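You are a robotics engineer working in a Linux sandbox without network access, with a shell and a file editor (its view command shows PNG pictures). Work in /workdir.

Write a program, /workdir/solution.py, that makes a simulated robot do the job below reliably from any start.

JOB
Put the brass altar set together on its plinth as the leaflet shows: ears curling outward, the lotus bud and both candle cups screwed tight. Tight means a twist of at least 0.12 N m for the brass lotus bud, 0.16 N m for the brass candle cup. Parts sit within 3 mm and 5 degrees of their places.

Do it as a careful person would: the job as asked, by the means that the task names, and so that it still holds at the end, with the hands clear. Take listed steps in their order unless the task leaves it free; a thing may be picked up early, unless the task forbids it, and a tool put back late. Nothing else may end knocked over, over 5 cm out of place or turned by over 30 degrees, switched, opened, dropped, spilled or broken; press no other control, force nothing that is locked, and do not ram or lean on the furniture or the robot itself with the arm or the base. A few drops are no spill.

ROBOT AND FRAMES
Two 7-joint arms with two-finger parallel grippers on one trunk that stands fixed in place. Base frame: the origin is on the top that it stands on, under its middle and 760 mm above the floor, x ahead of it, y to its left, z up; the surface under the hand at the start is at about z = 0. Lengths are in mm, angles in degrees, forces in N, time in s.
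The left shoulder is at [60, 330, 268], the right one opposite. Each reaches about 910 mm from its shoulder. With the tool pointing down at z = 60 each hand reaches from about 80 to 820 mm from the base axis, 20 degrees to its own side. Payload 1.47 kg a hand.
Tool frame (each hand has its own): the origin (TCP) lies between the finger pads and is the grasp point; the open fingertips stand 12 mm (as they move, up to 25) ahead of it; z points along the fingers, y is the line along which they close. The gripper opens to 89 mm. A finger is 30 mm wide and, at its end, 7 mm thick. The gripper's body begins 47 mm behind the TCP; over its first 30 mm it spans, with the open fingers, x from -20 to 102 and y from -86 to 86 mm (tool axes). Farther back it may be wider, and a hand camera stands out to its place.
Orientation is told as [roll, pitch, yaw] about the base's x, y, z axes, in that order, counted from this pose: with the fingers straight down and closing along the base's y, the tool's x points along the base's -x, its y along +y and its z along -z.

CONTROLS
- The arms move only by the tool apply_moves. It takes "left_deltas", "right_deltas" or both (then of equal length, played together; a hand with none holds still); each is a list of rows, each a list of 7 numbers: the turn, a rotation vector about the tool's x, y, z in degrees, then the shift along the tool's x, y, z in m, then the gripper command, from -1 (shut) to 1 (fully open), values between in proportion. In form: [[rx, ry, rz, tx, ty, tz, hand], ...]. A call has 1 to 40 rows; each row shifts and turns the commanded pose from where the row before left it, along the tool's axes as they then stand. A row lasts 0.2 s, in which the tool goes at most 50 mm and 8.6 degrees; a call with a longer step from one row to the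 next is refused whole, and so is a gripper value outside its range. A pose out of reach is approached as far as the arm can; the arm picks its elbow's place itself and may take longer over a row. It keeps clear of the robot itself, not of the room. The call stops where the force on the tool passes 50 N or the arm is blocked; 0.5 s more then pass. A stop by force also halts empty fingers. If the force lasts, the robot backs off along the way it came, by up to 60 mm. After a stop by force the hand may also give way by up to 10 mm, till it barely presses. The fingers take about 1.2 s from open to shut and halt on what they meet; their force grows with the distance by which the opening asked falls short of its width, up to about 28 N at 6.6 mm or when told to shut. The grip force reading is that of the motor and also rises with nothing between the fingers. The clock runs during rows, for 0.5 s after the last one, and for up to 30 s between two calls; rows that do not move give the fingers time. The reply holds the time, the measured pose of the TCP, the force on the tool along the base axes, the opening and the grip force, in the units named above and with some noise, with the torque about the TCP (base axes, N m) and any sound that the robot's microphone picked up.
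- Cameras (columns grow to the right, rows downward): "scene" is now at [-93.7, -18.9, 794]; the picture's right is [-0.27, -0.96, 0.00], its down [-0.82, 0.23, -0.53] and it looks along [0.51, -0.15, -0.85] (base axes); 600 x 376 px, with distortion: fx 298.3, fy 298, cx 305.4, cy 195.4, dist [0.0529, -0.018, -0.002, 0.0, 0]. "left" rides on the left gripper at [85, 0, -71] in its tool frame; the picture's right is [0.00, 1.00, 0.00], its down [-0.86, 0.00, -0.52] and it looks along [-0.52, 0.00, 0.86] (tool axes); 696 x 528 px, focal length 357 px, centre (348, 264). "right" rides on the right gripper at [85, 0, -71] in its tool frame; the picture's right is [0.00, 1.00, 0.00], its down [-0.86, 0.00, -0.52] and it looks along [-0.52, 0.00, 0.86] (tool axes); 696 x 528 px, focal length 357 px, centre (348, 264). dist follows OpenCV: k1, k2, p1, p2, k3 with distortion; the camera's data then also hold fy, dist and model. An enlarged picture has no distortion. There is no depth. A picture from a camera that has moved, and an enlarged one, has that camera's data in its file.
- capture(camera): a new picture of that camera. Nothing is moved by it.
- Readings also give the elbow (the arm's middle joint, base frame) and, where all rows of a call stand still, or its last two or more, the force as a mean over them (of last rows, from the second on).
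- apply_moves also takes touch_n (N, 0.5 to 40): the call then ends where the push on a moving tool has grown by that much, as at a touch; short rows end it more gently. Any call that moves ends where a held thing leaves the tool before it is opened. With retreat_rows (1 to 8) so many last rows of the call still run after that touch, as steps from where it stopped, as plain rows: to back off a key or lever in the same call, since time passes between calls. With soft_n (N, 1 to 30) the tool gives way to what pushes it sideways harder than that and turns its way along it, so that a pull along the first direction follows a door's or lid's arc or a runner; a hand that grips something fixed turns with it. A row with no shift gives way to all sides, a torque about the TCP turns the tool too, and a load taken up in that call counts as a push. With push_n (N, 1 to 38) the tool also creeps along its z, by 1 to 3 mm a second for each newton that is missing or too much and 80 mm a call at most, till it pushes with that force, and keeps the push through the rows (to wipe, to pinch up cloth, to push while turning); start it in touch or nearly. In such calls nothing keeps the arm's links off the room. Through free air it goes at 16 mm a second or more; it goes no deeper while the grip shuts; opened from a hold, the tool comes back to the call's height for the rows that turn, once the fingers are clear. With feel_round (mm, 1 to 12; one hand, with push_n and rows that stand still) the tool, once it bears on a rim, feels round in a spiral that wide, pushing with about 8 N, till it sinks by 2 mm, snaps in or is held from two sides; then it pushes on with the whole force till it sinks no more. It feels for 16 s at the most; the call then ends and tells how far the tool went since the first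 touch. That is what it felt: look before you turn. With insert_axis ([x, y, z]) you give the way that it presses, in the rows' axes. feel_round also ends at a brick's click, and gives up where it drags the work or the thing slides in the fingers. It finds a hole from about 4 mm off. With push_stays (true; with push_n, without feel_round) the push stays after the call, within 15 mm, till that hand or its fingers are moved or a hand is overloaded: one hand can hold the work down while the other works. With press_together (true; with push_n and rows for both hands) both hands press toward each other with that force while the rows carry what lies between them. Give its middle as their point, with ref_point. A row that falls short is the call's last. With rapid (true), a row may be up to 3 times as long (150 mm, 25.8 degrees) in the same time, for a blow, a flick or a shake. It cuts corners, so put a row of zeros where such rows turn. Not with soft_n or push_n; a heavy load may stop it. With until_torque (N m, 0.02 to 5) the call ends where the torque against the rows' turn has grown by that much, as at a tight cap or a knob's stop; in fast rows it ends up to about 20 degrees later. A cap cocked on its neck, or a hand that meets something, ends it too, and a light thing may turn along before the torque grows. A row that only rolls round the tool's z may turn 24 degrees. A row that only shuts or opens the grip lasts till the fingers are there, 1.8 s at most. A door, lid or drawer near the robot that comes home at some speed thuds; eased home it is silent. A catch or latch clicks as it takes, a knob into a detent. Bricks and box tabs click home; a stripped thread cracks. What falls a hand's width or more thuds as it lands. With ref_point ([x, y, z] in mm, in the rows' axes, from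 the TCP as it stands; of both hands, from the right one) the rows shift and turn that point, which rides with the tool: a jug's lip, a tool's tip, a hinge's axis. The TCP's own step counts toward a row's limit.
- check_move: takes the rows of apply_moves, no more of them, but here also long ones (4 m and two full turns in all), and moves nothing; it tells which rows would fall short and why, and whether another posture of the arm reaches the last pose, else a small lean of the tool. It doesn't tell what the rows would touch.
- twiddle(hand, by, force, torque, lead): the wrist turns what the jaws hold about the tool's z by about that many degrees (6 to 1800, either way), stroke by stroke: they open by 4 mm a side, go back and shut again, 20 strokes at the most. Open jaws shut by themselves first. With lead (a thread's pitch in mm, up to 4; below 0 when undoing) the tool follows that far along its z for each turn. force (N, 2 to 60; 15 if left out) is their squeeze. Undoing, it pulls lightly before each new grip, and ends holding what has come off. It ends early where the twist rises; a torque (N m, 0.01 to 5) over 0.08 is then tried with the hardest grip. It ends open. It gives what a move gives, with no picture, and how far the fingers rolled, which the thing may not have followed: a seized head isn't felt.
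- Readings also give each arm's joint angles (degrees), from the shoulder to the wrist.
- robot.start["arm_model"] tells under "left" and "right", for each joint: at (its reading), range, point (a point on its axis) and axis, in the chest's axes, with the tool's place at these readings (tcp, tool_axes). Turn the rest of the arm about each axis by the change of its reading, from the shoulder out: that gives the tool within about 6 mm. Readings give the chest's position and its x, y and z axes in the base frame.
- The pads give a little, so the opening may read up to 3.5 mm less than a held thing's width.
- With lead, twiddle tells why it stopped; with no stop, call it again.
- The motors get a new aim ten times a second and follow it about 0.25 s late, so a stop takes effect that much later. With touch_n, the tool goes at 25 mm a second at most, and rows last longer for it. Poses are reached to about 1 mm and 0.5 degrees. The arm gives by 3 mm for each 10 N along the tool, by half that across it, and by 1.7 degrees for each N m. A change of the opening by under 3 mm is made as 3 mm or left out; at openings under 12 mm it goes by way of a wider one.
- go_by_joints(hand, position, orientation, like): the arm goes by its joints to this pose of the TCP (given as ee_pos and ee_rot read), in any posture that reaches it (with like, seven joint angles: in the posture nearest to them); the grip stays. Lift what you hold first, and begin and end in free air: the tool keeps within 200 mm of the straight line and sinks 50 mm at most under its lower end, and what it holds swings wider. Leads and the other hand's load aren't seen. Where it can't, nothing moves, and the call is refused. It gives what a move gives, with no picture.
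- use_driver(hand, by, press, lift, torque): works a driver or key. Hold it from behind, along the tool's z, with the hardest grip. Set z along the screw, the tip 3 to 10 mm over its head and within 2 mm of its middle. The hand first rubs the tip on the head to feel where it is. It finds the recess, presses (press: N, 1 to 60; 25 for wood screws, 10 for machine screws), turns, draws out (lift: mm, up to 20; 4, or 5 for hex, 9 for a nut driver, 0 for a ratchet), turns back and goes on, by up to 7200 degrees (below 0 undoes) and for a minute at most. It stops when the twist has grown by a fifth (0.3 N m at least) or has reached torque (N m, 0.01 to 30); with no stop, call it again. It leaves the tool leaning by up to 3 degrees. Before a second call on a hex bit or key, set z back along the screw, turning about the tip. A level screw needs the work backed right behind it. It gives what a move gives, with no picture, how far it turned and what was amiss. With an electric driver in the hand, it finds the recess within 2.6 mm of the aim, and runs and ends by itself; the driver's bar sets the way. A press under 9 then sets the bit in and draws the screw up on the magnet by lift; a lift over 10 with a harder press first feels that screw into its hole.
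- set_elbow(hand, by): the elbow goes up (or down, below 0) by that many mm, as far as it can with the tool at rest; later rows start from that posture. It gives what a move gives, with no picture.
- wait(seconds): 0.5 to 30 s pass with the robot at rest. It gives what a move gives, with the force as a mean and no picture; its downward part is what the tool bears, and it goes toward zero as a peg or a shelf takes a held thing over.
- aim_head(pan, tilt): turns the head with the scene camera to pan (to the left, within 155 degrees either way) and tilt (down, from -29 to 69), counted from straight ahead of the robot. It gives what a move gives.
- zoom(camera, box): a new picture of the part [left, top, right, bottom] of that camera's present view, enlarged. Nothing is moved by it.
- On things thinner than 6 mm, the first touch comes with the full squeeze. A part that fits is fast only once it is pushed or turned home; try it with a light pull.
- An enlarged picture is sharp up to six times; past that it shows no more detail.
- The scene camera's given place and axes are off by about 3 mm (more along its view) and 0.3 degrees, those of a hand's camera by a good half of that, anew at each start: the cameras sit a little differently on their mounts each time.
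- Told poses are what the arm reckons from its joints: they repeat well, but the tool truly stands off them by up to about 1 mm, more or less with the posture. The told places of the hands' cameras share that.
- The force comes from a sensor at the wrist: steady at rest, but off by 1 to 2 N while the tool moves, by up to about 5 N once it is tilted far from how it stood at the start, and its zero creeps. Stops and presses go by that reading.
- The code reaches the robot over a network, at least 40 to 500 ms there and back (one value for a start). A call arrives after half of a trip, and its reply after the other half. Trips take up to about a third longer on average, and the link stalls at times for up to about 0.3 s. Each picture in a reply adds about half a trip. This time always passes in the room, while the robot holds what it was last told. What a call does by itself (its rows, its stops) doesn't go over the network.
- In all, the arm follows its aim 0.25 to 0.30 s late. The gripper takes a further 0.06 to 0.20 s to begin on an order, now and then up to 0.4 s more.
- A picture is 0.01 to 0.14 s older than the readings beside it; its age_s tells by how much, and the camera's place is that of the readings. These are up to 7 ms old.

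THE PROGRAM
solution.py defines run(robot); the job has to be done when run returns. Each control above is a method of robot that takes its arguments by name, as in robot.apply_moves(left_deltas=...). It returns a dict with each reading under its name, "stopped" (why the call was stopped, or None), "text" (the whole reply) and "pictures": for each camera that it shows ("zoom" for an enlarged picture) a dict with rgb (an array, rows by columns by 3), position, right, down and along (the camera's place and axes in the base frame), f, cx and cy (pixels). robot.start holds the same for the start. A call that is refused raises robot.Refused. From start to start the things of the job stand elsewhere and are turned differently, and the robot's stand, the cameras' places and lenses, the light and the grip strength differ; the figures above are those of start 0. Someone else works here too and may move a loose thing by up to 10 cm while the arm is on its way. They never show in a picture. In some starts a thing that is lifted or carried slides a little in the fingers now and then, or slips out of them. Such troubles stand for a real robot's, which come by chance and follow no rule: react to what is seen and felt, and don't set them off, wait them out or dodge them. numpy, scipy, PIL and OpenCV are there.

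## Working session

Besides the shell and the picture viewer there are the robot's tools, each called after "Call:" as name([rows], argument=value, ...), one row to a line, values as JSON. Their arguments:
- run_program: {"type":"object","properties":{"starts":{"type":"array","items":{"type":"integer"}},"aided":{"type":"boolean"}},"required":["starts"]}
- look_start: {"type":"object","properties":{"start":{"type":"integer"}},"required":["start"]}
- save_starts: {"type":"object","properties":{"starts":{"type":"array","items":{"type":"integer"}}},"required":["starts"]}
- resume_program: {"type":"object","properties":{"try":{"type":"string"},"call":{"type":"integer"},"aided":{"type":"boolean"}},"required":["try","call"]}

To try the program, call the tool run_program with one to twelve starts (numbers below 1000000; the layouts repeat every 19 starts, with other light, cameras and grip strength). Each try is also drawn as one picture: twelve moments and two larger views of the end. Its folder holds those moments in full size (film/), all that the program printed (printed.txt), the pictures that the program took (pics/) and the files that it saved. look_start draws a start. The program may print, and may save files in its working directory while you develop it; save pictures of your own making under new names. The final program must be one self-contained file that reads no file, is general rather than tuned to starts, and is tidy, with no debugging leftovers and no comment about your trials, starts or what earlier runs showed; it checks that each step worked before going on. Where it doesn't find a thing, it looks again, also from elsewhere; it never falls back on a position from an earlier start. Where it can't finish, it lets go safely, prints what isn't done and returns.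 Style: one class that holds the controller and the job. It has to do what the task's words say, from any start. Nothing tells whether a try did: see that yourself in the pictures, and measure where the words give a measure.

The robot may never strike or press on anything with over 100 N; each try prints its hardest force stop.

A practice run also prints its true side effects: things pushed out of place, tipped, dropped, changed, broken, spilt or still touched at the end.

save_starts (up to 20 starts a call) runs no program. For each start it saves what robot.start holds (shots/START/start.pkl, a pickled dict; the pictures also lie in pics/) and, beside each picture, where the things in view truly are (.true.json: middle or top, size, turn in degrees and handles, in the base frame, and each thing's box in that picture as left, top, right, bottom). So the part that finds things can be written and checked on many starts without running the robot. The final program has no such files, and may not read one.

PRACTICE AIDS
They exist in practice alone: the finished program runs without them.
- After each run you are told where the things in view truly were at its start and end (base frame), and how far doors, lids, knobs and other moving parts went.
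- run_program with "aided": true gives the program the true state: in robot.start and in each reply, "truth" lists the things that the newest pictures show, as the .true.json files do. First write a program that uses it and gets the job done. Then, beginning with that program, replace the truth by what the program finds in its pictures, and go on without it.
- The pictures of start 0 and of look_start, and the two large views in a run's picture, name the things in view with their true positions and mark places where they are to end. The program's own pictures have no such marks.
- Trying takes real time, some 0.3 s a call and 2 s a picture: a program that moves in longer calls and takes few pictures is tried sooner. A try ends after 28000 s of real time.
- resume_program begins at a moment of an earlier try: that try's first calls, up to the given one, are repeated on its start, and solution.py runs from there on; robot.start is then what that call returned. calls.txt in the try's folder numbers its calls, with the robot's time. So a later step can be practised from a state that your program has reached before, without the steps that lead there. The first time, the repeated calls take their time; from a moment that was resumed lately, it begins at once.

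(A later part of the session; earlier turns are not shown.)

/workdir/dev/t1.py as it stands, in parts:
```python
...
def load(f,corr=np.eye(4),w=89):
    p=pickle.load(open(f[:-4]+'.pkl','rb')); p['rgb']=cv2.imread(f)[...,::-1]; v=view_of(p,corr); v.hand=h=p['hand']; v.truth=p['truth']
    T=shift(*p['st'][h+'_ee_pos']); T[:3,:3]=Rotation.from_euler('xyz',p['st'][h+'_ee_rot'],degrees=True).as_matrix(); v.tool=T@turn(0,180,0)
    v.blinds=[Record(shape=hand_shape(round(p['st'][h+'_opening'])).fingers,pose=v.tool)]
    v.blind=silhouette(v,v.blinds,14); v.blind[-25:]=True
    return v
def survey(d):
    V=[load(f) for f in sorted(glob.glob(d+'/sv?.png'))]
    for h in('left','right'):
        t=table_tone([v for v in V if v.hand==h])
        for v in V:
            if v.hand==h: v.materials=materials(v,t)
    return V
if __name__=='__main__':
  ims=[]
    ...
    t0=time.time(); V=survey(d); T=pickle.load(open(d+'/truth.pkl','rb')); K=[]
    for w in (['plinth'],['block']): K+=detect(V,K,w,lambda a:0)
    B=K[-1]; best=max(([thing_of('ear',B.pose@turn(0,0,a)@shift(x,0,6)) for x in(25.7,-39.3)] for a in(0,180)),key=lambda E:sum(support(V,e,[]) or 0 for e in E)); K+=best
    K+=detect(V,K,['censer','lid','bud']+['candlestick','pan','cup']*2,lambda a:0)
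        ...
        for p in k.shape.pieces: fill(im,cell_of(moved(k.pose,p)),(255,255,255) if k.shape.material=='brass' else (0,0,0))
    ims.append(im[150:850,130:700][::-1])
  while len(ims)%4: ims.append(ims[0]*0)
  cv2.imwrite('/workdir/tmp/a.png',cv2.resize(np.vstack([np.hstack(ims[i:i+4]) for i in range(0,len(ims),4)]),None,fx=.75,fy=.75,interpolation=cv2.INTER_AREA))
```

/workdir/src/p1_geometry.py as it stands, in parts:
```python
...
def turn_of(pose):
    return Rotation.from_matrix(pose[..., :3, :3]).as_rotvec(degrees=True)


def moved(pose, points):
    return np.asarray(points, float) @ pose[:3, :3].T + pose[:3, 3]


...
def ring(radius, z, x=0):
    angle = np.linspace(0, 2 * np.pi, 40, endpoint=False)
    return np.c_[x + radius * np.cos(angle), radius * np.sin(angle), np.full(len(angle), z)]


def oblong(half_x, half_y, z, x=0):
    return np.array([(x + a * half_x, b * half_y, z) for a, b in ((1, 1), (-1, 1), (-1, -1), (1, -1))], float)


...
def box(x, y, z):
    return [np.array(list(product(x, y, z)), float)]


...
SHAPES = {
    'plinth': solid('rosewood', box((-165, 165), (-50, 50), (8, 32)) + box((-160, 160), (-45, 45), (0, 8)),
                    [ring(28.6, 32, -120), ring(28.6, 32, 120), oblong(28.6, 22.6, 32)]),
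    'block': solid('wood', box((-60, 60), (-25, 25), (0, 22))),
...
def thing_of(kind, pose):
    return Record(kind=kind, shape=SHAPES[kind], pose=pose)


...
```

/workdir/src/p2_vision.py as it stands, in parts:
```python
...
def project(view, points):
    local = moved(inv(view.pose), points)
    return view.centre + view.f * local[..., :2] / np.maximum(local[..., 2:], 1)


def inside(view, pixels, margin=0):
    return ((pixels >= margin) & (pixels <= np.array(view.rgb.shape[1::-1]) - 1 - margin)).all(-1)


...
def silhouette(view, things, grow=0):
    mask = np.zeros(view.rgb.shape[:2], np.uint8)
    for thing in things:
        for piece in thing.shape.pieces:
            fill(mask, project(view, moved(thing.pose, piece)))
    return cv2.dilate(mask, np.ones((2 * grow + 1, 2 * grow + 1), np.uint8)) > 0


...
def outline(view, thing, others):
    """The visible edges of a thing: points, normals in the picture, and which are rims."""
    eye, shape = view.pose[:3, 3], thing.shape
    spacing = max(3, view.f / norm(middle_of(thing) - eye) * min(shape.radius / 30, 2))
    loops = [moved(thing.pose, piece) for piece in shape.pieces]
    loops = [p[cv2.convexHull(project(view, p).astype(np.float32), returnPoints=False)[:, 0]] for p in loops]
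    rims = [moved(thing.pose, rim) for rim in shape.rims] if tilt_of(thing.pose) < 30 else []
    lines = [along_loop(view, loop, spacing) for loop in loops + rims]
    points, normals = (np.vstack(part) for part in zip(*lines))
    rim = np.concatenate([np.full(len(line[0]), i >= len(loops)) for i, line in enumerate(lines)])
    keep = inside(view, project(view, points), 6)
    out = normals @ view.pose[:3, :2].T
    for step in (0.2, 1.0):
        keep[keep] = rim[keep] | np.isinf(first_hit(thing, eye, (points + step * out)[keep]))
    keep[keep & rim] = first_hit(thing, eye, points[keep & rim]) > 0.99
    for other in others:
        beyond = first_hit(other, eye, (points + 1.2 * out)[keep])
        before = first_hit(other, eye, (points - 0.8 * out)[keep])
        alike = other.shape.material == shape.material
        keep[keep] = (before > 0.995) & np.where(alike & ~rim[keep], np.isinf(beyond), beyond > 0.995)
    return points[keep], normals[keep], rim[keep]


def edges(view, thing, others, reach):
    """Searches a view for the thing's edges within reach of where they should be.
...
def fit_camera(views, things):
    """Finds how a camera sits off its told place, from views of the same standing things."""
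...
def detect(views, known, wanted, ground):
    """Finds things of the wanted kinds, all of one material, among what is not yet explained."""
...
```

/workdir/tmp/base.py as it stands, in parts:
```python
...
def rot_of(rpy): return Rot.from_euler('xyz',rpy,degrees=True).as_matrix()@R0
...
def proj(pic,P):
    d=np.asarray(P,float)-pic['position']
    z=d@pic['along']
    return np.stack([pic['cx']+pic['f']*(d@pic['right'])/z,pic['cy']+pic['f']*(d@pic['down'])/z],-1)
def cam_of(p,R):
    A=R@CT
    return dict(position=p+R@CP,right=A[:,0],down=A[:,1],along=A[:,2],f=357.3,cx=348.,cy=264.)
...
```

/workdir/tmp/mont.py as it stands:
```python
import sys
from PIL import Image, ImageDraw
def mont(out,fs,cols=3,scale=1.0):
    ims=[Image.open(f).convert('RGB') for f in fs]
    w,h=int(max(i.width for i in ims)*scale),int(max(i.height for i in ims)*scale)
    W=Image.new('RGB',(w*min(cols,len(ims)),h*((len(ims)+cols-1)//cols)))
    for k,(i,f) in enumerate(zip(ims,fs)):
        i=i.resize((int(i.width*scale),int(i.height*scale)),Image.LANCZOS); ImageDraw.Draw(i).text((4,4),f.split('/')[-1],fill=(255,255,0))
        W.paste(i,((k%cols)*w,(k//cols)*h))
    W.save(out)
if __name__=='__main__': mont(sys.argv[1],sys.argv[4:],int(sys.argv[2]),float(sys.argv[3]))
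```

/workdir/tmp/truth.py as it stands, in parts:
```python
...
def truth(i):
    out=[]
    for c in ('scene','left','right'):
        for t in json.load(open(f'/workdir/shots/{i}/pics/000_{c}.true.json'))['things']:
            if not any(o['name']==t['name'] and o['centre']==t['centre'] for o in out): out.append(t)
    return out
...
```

View /workdir/tmp/a.png

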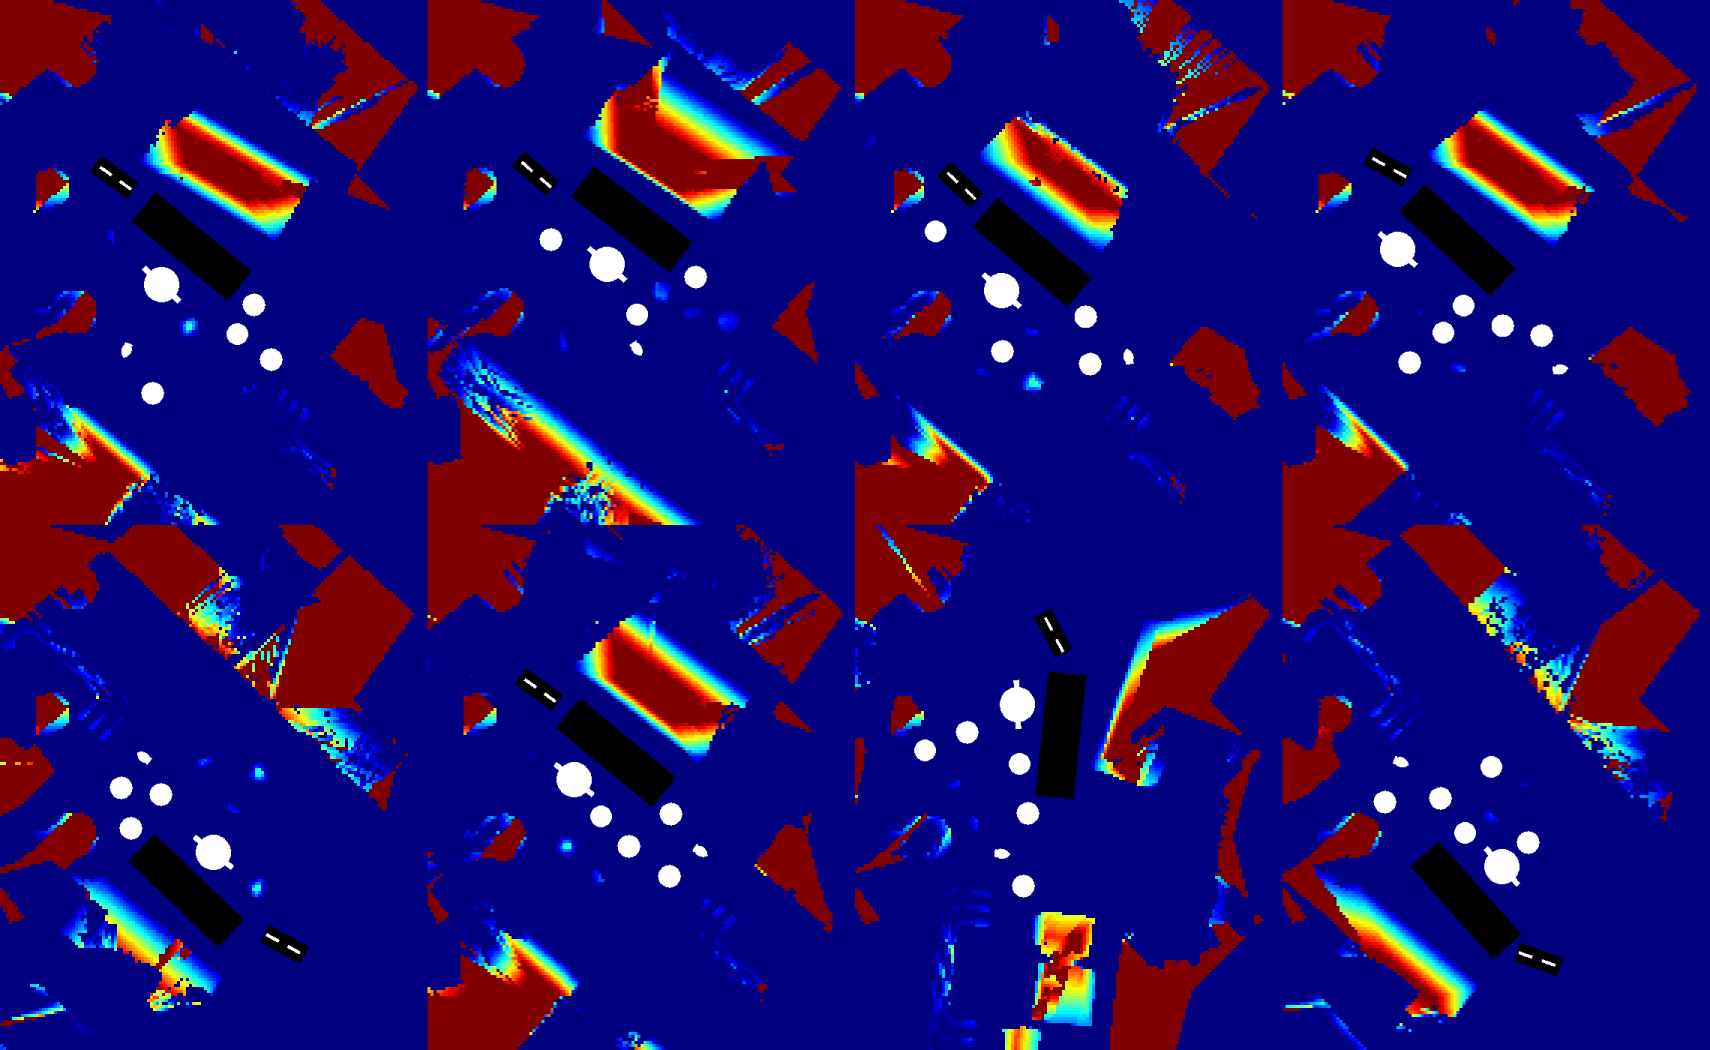

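```bash
cd /workdir/dev && cat > t2.py <<'E'
from t1 import *
def draw(v,things,reach=1):
    im=np.clip(v.rgb[...,::-1]*1.5,0,255).astype(np.uint8).copy()
    for t in things:
        P,pl,g,f=edges(v,t,[o for o in things if o is not t]+v.blinds,reach)
        for q,a,b in zip(project(v,P),g,f): cv2.circle(im,tuple(np.round(q*16).astype(int)),20,(0,0,255) if not b else (0,255,0) if abs(a)<.2 else (255,255,0) if a<0 else (255,0,255),-1,cv2.LINE_AA,4)
    return im
def grid(ims,n,s):
    while len(ims)%n: ims.append(ims[0]*0)
    cv2.imwrite('/workdir/tmp/a.png',cv2.resize(np.vstack([np.hstack(ims[i:i+n]) for i in range(0,len(ims),n)]),None,fx=s,fy=s,interpolation=cv2.INTER_AREA))
six=lambda T: np.r_[T[:3,3],turn_of(T)]
if __name__=='__main__':
  ims=[]
  for d in sys.argv[1:]:
    V=survey(d); P=detect(V,[],['plinth'],lambda a:0); t0=time.time()
    C=[load(f) for f in sorted(glob.glob(d+'/cal?.png'))]; W=[load(f) for f in sorted(glob.glob(d+'/wide?.png'))]
    c=fit_camera(C,P); print(d[-2:],six(c),six(P[0].pose),f'{time.time()-t0:.1f}s', 'mount',np.mean([six(inv(v.tool)@v.told) for v in C],0),np.std([six(inv(v.tool)@v.told) for v in C],0))
    A=C+W+[v for v in V if v.hand=='right']
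    c=fit_camera(A,P); print('  ',six(c),six(P[0].pose),np.std([six(inv(v.told@c)@v.pose) for v in A],0))
    for name,S in (('cal',C),('wide',W)):
      acc={}
      for v in S:
        Q,pl,g,f=edges(v,P[0],v.blinds,1.5); Q=moved(inv(P[0].pose),Q)
        for q,a,b in zip(Q,g,f):
            if b: acc.setdefault('low' if q[2]<31 else 'long' if abs(q[1])>49.5 else 'end' if abs(q[0])>164 else 'round' if abs(q[0])>50 else 'rx' if abs(q[0])>28.5 else 'ry',[]).append(a)
      print('     ',name,{k:np.percentile(a,[25,50,75]) for k,a in sorted(acc.items())})
    ims+=[draw(v,P) for v in (C[0],C[5],W[1])]
  grid(ims[:6],3,.9)
E
python t2.py ../runs/013_start{29,37,43,30}| sed 's/array//g'
```

```text
29 [ 3.26  1.25 -3.83  0.18 -0.02 -0.07] [ 370.48 -158.5    -0.01   -0.      0.01  140.79] 0.3s mount [ 86.12  -0.96 -69.54 -24.4  -24.38  87.53] [0.17 0.09 0.15 0.07 0.08 0.03]
   [ 3.16  0.72 -3.59  0.12  0.   -0.08] [ 370.6  -158.43   -0.12   -0.02    0.01  140.81] [0.21 0.21 0.45 0.01 0.01 0.01]
      cal {'long': ([-0.01,  0.02,  0.07]), 'low': ([0.06, 0.09, 0.15]), 'round': ([-0.13,  0.03,  0.33]), 'rx': ([-0.64, -0.41, -0.19]), 'ry': ([-0.52, -0.2 , -0.08])}
      wide {'end': ([-0.07, -0.04,  0.  ]), 'long': ([0.01, 0.06, 0.11]), 'low': ([0.76, 1.87, 2.22]), 'round': ([-0.47, -0.32, -0.13]), 'rx': ([-0.55, -0.41, -0.18]), 'ry': ([-0.5 , -0.09,  0.01])}
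37 [ 2.15 -0.32 -7.09 -0.3   0.1   0.01] [ 352.96 -479.28   -0.01    0.      0.02  136.14] 0.4s mount [ 86.11  -0.95 -69.5  -24.41 -24.39  87.57] [0.22 0.11 0.09 0.02 0.05 0.04]
   [ 1.68  0.5  -4.16 -0.13  0.17 -0.09] [ 352.53 -478.66   -0.2     0.02   -0.    136.31] [0.14 0.2  0.22 0.01 0.01 0.01]
      cal {'long': ([-0.  ,  0.02,  0.03]), 'low': ([1.37, 1.4 , 1.55]), 'round': ([-0.13,  0.03,  0.21]), 'rx': ([-0.46, -0.36, -0.19]), 'ry': ([-0.35, -0.29, -0.13])}
      wide {'end': ([-0.14, -0.08, -0.01]), 'long': ([0.03, 0.06, 0.12]), 'round': ([-0.34, -0.06,  0.1 ]), 'rx': ([-0.33, -0.27, -0.23]), 'ry': ([-0.44, -0.34, -0.24])}
43 [ 1.8   1.98 -1.45  0.11  0.01 -0.01] [410.07 -63.17  -0.01  -0.02   0.02  83.74] 0.7s mount [ 86.15  -0.93 -69.53 -24.39 -24.41  87.62] [0.12 0.08 0.15 0.07 0.09 0.03]
   [ 1.99  1.52 -0.89  0.03 -0.09  0.12] [410.27 -63.22  -0.03  -0.02   0.03  83.6 ] [0.17 0.17 0.43 0.01 0.01 0.01]
      cal {'long': ([0.  , 0.02, 0.07]), 'low': ([0.45, 0.48, 1.03]), 'round': ([-0.16,  0.01,  0.19]), 'rx': ([-0.55, -0.39, -0.17]), 'ry': ([-0.6 , -0.33, -0.19])}
      wide {'end': ([-0.16, -0.06, -0.03]), 'long': ([-0.  ,  0.02,  0.04]), 'low': ([1.21, 1.4 , 1.52]), 'round': ([-0.5 , -0.38, -0.14]), 'rx': ([-0.4 , -0.32, -0.17]), 'ry': ([-0.48, -0.27, -0.06])}
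30 [ 0.66  3.9  -5.15  0.18  0.18  0.08] [404.62 -87.    -0.02   0.01   0.01 141.95] 0.3s mount [ 85.95  -0.96 -69.53 -24.41 -24.43  87.59] [0.06 0.1  0.16 0.07 0.08 0.03]
   [ 0.78  3.56 -5.07  0.15  0.11  0.22] [404.7  -87.04  -0.14   0.03   0.01 141.78] [0.13 0.14 0.22 0.01 0.   0.  ]
      cal {'long': ([-0.01,  0.01,  0.04]), 'low': ([0.02, 0.04, 0.05]), 'round': ([-0.17, -0.04,  0.04]), 'rx': ([-0.5 , -0.33, -0.13]), 'ry': ([-0.37, -0.28, -0.12])}
      wide {'end': ([-0.04, -0.01,  0.02]), 'long': ([-0.01,  0.01,  0.04]), 'low': ([0.85, 2.09, 2.24]), 'round': ([-0.47, -0.35, -0.17]), 'rx': ([-0.52, -0.42, -0.28]), 'ry': ([-0.54, -0.13, -0.03])}
```

View /workdir/tmp/a.png

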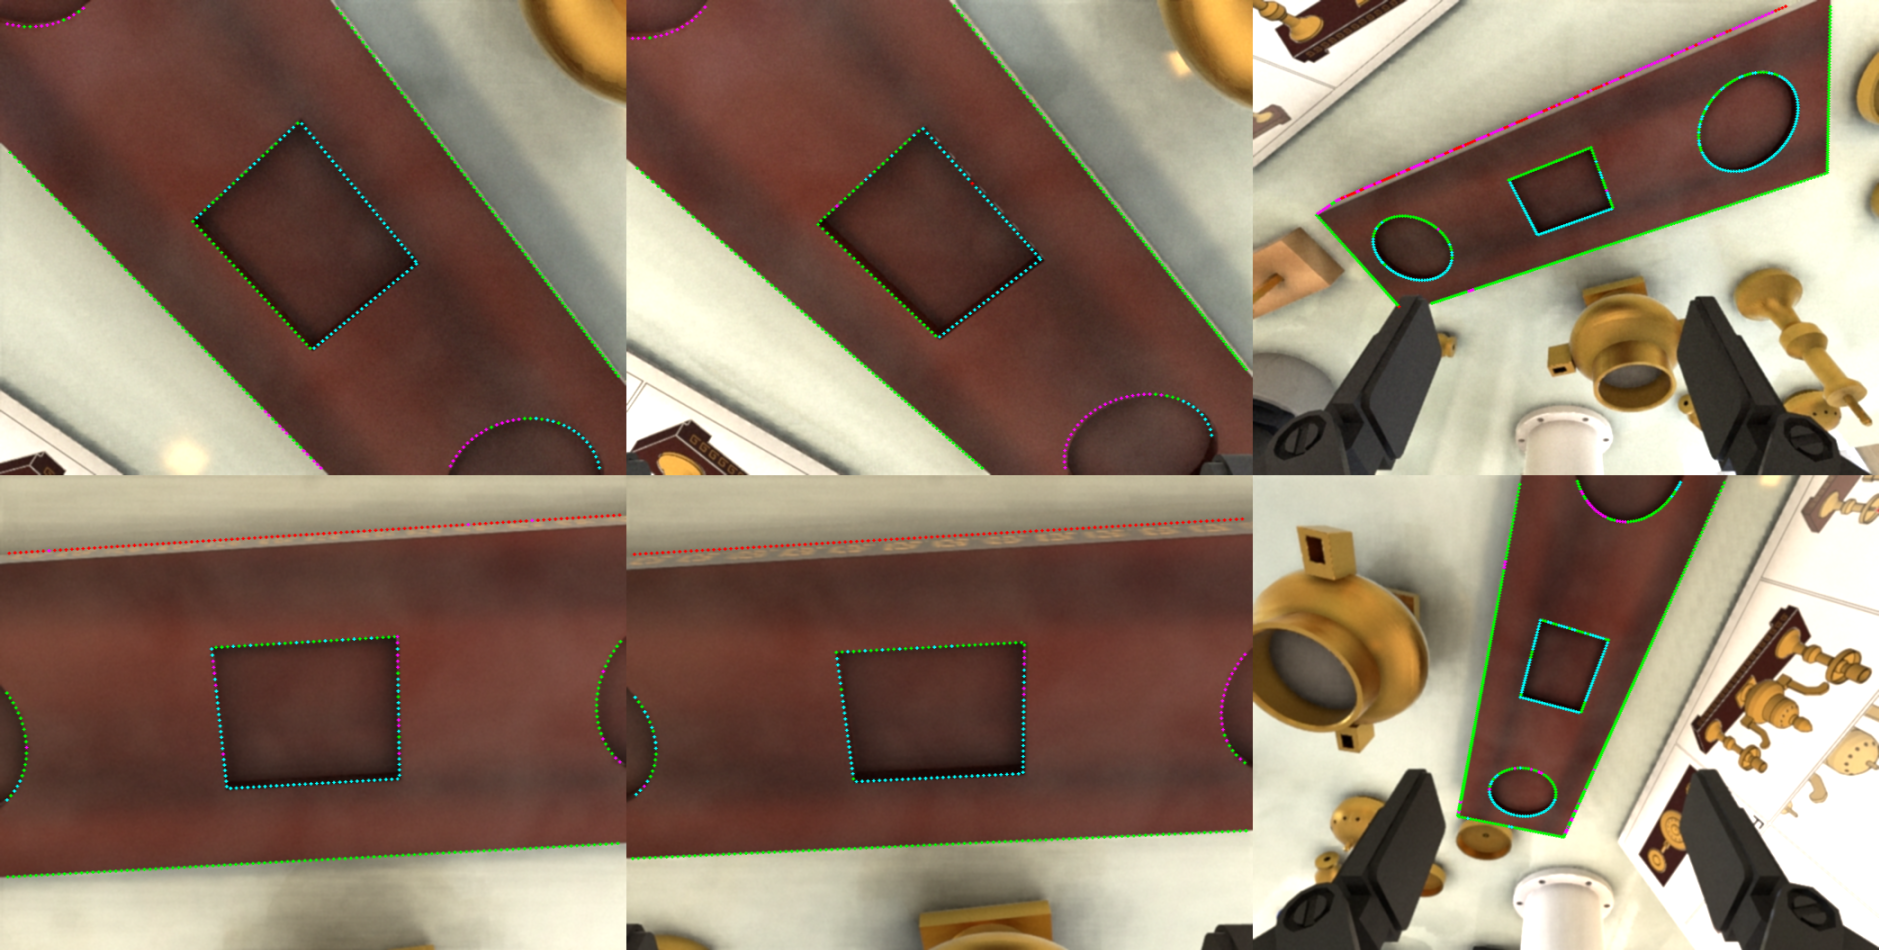

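```bash
cd /workdir/dev && python - <<'E'
import re
s=open('../src/p1_geometry.py').read()
s=s.replace("""box((-165, 165), (-50, 50), (8, 32)) + box((-160, 160), (-45, 45), (0, 8)),
                    [ring(28.6, 32, -120), ring(28.6, 32, 120), oblong(28.6, 22.6, 32)]),""","""box((-165, 165), (-50, 50), (0, 32)),
                    [ring(28.9, 32, -120), ring(28.9, 32, 120), oblong(28.9, 22.9, 32)]),""")
open('../src/p1_geometry.py','w').write(s)
s=open('../src/p2_vision.py').read()
s=s.replace("""    keep = inside(view, project(view, points), 6)
""","""    keep = inside(view, project(view, points), 6)
    if shape.material != 'brass':
        keep &= moved(inv(thing.pose), points)[:, 2] > shape.points[:, 2].max() - 0.1
""")
open('../src/p2_vision.py','w').write(s)
E
cat > t3.py <<'E'
from t2 import *
d='../runs/013_start29/'
for a in '14': print(six(inv(load(d+f'cal{a}.png').told)@load(d+f'wide{a}.png').told))
v=load('../runs/014_start0/ear0.png'); print(six(inv(v.tool)@v.told))
v=load('../runs/014_start0/hand0.png'); print(six(inv(v.tool)@v.told))
print({k:x for k,x in pickle.load(open(d+'cal1.pkl','rb')).items() if k not in('st','truth')})
print({k:x for k,x in pickle.load(open(d+'wide1.pkl','rb')).items() if k not in('st','truth')})
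E
python t3.py; python t2.py ../runs/013_*| sed 's/array//g;s/mount.*//' | grep -v -E '^     '
```

```text
[ 0.05 -0.08 -0.05 -0.   -0.    0.01]
[ 0. -0. -0. -0. -0. -0.]
[ 86.04  -1.   -69.3  -24.42 -24.29  87.53]
[ 84.7    0.63 -70.75 -24.4  -24.42  87.57]
{'position': array([ 445.1, -117. ,  339.2]), 'right': array([ 0.48, -0.88, -0.  ]), 'down': array([-0.75, -0.41,  0.51]), 'along': array([-0.45, -0.25, -0.86]), 'f': 1085.6, 'cx': 348.5, 'cy': 566.3, 'age_s': 0.052, 'hand': 'right'}
{'position': array([ 445.2, -117. ,  339.2]), 'right': array([ 0.48, -0.88, -0.  ]), 'down': array([-0.75, -0.41,  0.51]), 'along': array([-0.45, -0.25, -0.86]), 'f': 357.3, 'cx': 348.0, 'cy': 264.0, 'age_s': 0.037, 'hand': 'right'}
29 [ 3.41 -0.22 -3.21 -0.09 -0.08 -0.1 ] [ 370.27 -158.69   -0.01    0.     -0.02  140.82] 0.3s 
   [ 3.1  -0.2  -3.01 -0.05  0.   -0.13] [ 370.32 -158.58   -0.13   -0.03   -0.06  140.88] [0.16 0.14 0.2  0.01 0.01 0.01]
30 [ 1.15  2.88 -5.26  0.    0.08  0.04] [404.58 -87.02  -0.02   0.02  -0.01 141.96] 0.3s 
   [ 0.92  2.87 -5.01  0.05  0.09  0.19] [404.6  -87.02  -0.17   0.03  -0.04 141.81] [0.09 0.15 0.17 0.01 0.   0.  ]
32 [ 1.63  1.17 -1.73 -0.08  0.05  0.  ] [ 332.29 -173.25   -0.01    0.01   -0.02  140.28] 0.3s 
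   [ 1.6   1.17 -1.46 -0.04  0.    0.22] [ 332.32 -173.26   -0.16    0.     -0.07  140.06] [0.13 0.22 0.17 0.01 0.01 0.01]
34 [-0.32  1.32 -3.84  0.04 -0.15 -0.1 ] [ 327.19 -140.2    -0.01    0.01   -0.    136.94] 0.4s 
   [-0.64  0.98 -3.61  0.   -0.11 -0.02] [ 327.25 -140.17   -0.12    0.01   -0.02  136.88] [0.14 0.16 0.16 0.01 0.01 0.01]
37 [ 2.42 -0.34 -3.86 -0.34 -0.   -0.04] [ 352.46 -478.55   -0.01   -0.     -0.    136.21] 0.2s 
   [ 1.75  0.29 -3.99 -0.16  0.16 -0.12] [ 352.43 -478.52   -0.19    0.     -0.02  136.34] [0.14 0.18 0.2  0.01 0.01 0.01]
39 [ 0.31  0.94 -2.6  -0.16  0.07  0.03] [ 361.72 -109.06   -0.01    0.01   -0.01  140.36] 0.3s 
   [-0.09  0.34 -2.4  -0.25  0.17 -0.03] [ 361.81 -109.02   -0.15    0.01   -0.06  140.47] [0.18 0.22 0.21 0.01 0.01 0.01]
43 [ 1.33  0.65 -0.65 -0.11  0.06  0.01] [410.33 -63.19  -0.    -0.02   0.01  83.77] 0.4s 
   [ 2.02  0.64 -0.44 -0.08 -0.11  0.1 ] [410.3  -63.23  -0.14  -0.05   0.01  83.63] [0.08 0.16 0.17 0.01 0.   0.01]
44 [-1.15 -0.12  0.01 -0.18 -0.11 -0.03] [ 347.5  -499.25    0.     -0.02    0.01  131.72] 0.3s 
   [-0.96  0.26 -0.19 -0.07 -0.17  0.08] [ 347.57 -499.27   -0.12   -0.05    0.    131.59] [0.15 0.16 0.25 0.01 0.01 0.01]
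```

```bash
cd /workdir/dev && cat > t3.py <<'E'
from t2 import *
for d in sorted(glob.glob('../runs/013_*')):
    a,b=load(d+'/cal1.png'),load(d+'/wide1.png'); k=a.f/b.f
    M=np.array([[k,0,a.centre[0]-k*b.centre[0]],[0,k,a.centre[1]-k*b.centre[1]]])
    w=cv2.warpAffine(b.rgb.mean(2),M,(696,528),flags=cv2.INTER_CUBIC)
    _,W=cv2.findTransformECC(cv2.GaussianBlur(a.rgb.mean(2),(0,0),2.5),w,np.eye(2,3,dtype=np.float32),cv2.MOTION_TRANSLATION)
    out=[]
    for sel in ('cw','cws','s','ws'):
        V=survey(d)
        if sel=='cw': P0=detect(V,[],['plinth'],lambda a:0)[0].pose
        C=[load(f) for f in sorted(glob.glob(d+'/cal?.png'))]; Wd=[load(f) for f in sorted(glob.glob(d+'/wide?.png'))]
        A=C*('c' in sel)+Wd*('w' in sel)+[v for v in V if v.hand=='right']*('s' in sel)
        c=fit_camera(A,[thing_of('plinth',P0)]); m=inv(C[0].tool)@C[0].told
        out.append(moved(m@c@inv(m),[[0,0,30],[0,0,150]]).ravel())
    print(d[-2:],W[:,2]/(k-1),out[0],out[1]-out[0],out[2]-out[0])
E
python t3.py
```

```text
29 [-0.16 -0.01] [  1.9    3.13  27.31   1.52   3.   147.31] [-0.24  0.01  0.15  0.04  0.01  0.15] [ 0.82 -0.36  0.15  1.17 -0.59  0.15]
30 [-0.17  0.02] [  0.34   1.02  24.18   0.24   1.41 144.18] [-0.13  0.    0.09  0.08 -0.01  0.09] [ 0.44 -1.12 -0.17  0.76 -1.26 -0.17]
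32 [-0.55 -0.09] [ -0.07   1.46  27.88  -0.43   1.77 147.87] [-0.25  0.05  0.21  0.03 -0.    0.21] [ 1.18 -1.33  1.43  1.08 -1.66  1.43]
34 [-0.37 -0.05] [  1.11  -0.85  26.27   0.98  -1.1  146.27] [-0.08 -0.05  0.13  0.05 -0.02  0.13] [1.07 0.11 0.88 0.95 0.23 0.88]
37 [ 0.09 -0.38] [  1.32   2.12  26.     1.01   2.31 146.  ] [0.22 0.05 0.17 0.19 0.02 0.17] [ 1.64 -0.04  0.81  1.38 -0.12  0.81]
39 [-0.35 -0.38] [  0.66   0.23  27.26  -0.1    0.55 147.26] [-0.15  0.05  0.12  0.08  0.01  0.12] [ 1.74  0.93 -0.56  2.1   0.63 -0.56]
43 [-0.27 -0.37] [ -0.46   1.76  29.04  -0.72   1.66 149.04] [-0.03 -0.01  0.11  0.07 -0.01  0.11] [ 0.52 -1.16  0.08  0.6  -1.35  0.08]
44 [ 0.2  -0.29] [ -0.32  -1.51  29.48  -0.5   -1.64 149.48] [0.09 0.14 0.14 0.13 0.05 0.14] [1.76 0.49 0.94 1.55 0.28 0.94]
```

```bash
cd /workdir/dev && grep zoom ../runs/013_start29/calls.txt | head -3; cat ../runs/013_start29/pics/$(ls ../runs/013_start29/pics | grep zoom | grep -v true | grep json | head -1); cat > t3.py <<'E'
from t2 import *
sys.path.insert(0,'../tmp'); import base
for d in sorted(glob.glob('../runs/013_*')):
  for n in '14':
    p=pickle.load(open(d+f'/cal{n}.pkl','rb')); P=[t for t in pickle.load(open(d+'/truth.pkl','rb')) if 'plinth' in t['name']][0]; c=np.array(P['centre'])*[1,1,0]+[0,0,32]
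    cam=base.cam_of(np.array(p['st']['right_ee_pos']),base.rot_of(p['st']['right_ee_rot'])); u=base.proj(cam,c); hh=75*357.3/((c-cam['position'])@cam['along']); hw=hh*696/528
    x=np.clip(u[0],hw,696-hw); y=np.clip(u[1],hh,528-hh); k=264/hh
    a,b=load(d+f'/cal{n}.png'),load(d+f'/wide{n}.png'); kk=a.f/b.f
    M=np.array([[kk,0,a.centre[0]-kk*b.centre[0]],[0,kk,a.centre[1]-kk*b.centre[1]]])
    w=cv2.warpAffine(b.rgb.mean(2),M,(696,528),flags=cv2.INTER_CUBIC)
    g=lambda im,s:ndimage.gaussian_gradient_magnitude(im,s)
    _,W=cv2.findTransformECC(g(a.rgb.mean(2),4),g(w,3),np.eye(2,3,dtype=np.float32),cv2.MOTION_TRANSLATION)
    print(d[-2:],np.array([k*357.3-p['f'],(348-x+hw)*k-p['cx'],(264-y+hh)*k-p['cy']]),W[:,2],round(kk,2))
E
python t3.py
```

```text
24 38.4 s zoom
27 43.8 s zoom
31 49.5 s zoom
{"position": [385.0, -242.3, 339.5], "right": [-0.9859, -0.1676, -0.0008], "down": [-0.1439, 0.844, 0.5166], "along": [-0.0859, 0.5094, -0.8563], "f": 1083.1, "cx": 348.6, "cy": 570.7, "age_s": 0.041}29 [-0.09 -0.02 -0.13] [-0.25 -0.12] 3.04
29 [ 0.04 -0.07  0.02] [-0.1  -0.05] 2.11
30 [-0.09 -0.08 -0.11] [-0.34 -0.18] 3.04
30 [ 0.07 -0.01  0.09] [ 0.13 -0.09] 2.12
32 [0.19 0.04 0.21] [-0.35 -0.31] 3.05
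32 [ 0.02  0.03 -0.01] [ 0.13 -0.2 ] 2.11
34 [ 0.18 -0.04  0.13] [ 0.23 -0.5 ] 3.03
34 [-0.07 -0.   -0.01] [ 0.1  -0.13] 2.12
37 [ 0.05  0.05 -0.08] [ 0.07 -0.74] 3.04
37 [ 0.06 -0.05  0.03] [-0.05 -0.05] 2.11
39 [-0.01 -0.03  0.01] [ 0.29 -0.58] 3.05
39 [-0.07 -0.1   0.09] [-0.11 -0.22] 2.11
43 [-0.03  0.14 -0.  ] [-0.34 -0.35] 3.04
43 [-0.04  0.03 -0.05] [-0.19 -0.23] 2.11
44 [-0.04  0.01  0.07] [ 0.23 -1.04] 3.03
44 [-0.11 -0.02 -0.03] [ 0.06 -0.43] 2.12
```

```bash
cd /workdir/dev && python - <<'E'
s=open('t1.py').read()
s=s.replace("""    for w in (['plinth'],['block']): K+=detect(V,K,w,lambda a:0)
""","""    K+=detect(V,K,['plinth'],lambda a:0)
    fit_camera([load(f) for f in sorted(glob.glob(d+'/cal?.png'))]+[v for v in V if v.hand=='right'],K); p=K[0].pose
    fit_camera([v for v in V if v.hand=='left'],K)
    for v in V:
        if v.hand=='left': v.pose=p@inv(K[0].pose)@v.pose
    K[0].pose=p
    K+=detect(V,K,['block'],lambda a:0)
""")
s=s.replace("    ims.append(im[150:850,130:700][::-1])","""    ims.append(im[150:850,130:700][::-1])
    for i in (4,5):
        m=V[i].materials; im=V[i].rgb[...,::-1].astype(np.uint8)//2; im[m['table']]+=np.uint8([0,60,0]); im[m['brass']]+=np.uint8([0,120,120]); im[m['rosewood']]+=np.uint8([0,0,120]); im[m['wood']]+=np.uint8([120,0,120]); im[V[i].blind]+=np.uint8([60,0,0])
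        sl=silhouette(V[i],K); im[sl^ndimage.binary_dilation(sl)]=255; cv2.imwrite(f'/workdir/tmp/m{d[-2:]}_{i}.png',im)""")
open('t1.py','w').write(s)
E
python t1.py ../runs/013_start{29,30,37,39}; python ../tmp/mont.py ../tmp/a.png 2 1.3 ../tmp/m29_4.png ../tmp/m30_5.png
```

```text
29 11 19s plint 1/0.97 block 1/0.94 ear 1/0.48 ear 1/0.49 cense 1/0.96 pan 1/0.97 pan 1/0.98 candl 1/0.93 candl 1/0.94 bud 3/0.96!!brass candle cup90.0 lid 1/0.97
30 12 21s plint 0/0.98 block 1/0.94 ear 1/0.56 ear 1/0.58 cense 1/0.97 pan 15/0.99!!censer lid0.0 pan 1/0.97 candl 1/0.93 bud 2/0.97!!brass candle cup90.0 candl 2/0.94 lid 14/0.94!!brass drip pan0.0 cup 7/0.65!!brass lotus bud0.0
37 11 17s plint 1/0.91 block 43/0.95!!brass ear0.0 ear 1/0.65 ear 1/0.56 cense 1/0.97 candl 1/0.94 candl 1/0.89 pan 3/0.94 pan 4/0.94 bud 5/0.93!!brass candle cup90.0 lid 1/0.96
39 11 18s plint 1/0.97 block 3/0.97 ear 2/0.53 ear 2/0.60 cense 1/0.96 candl 1/0.93 candl 1/0.92 pan 3/0.96 pan 2/0.95 lid 2/0.99 bud 2/0.97!!brass candle cup90.0
```

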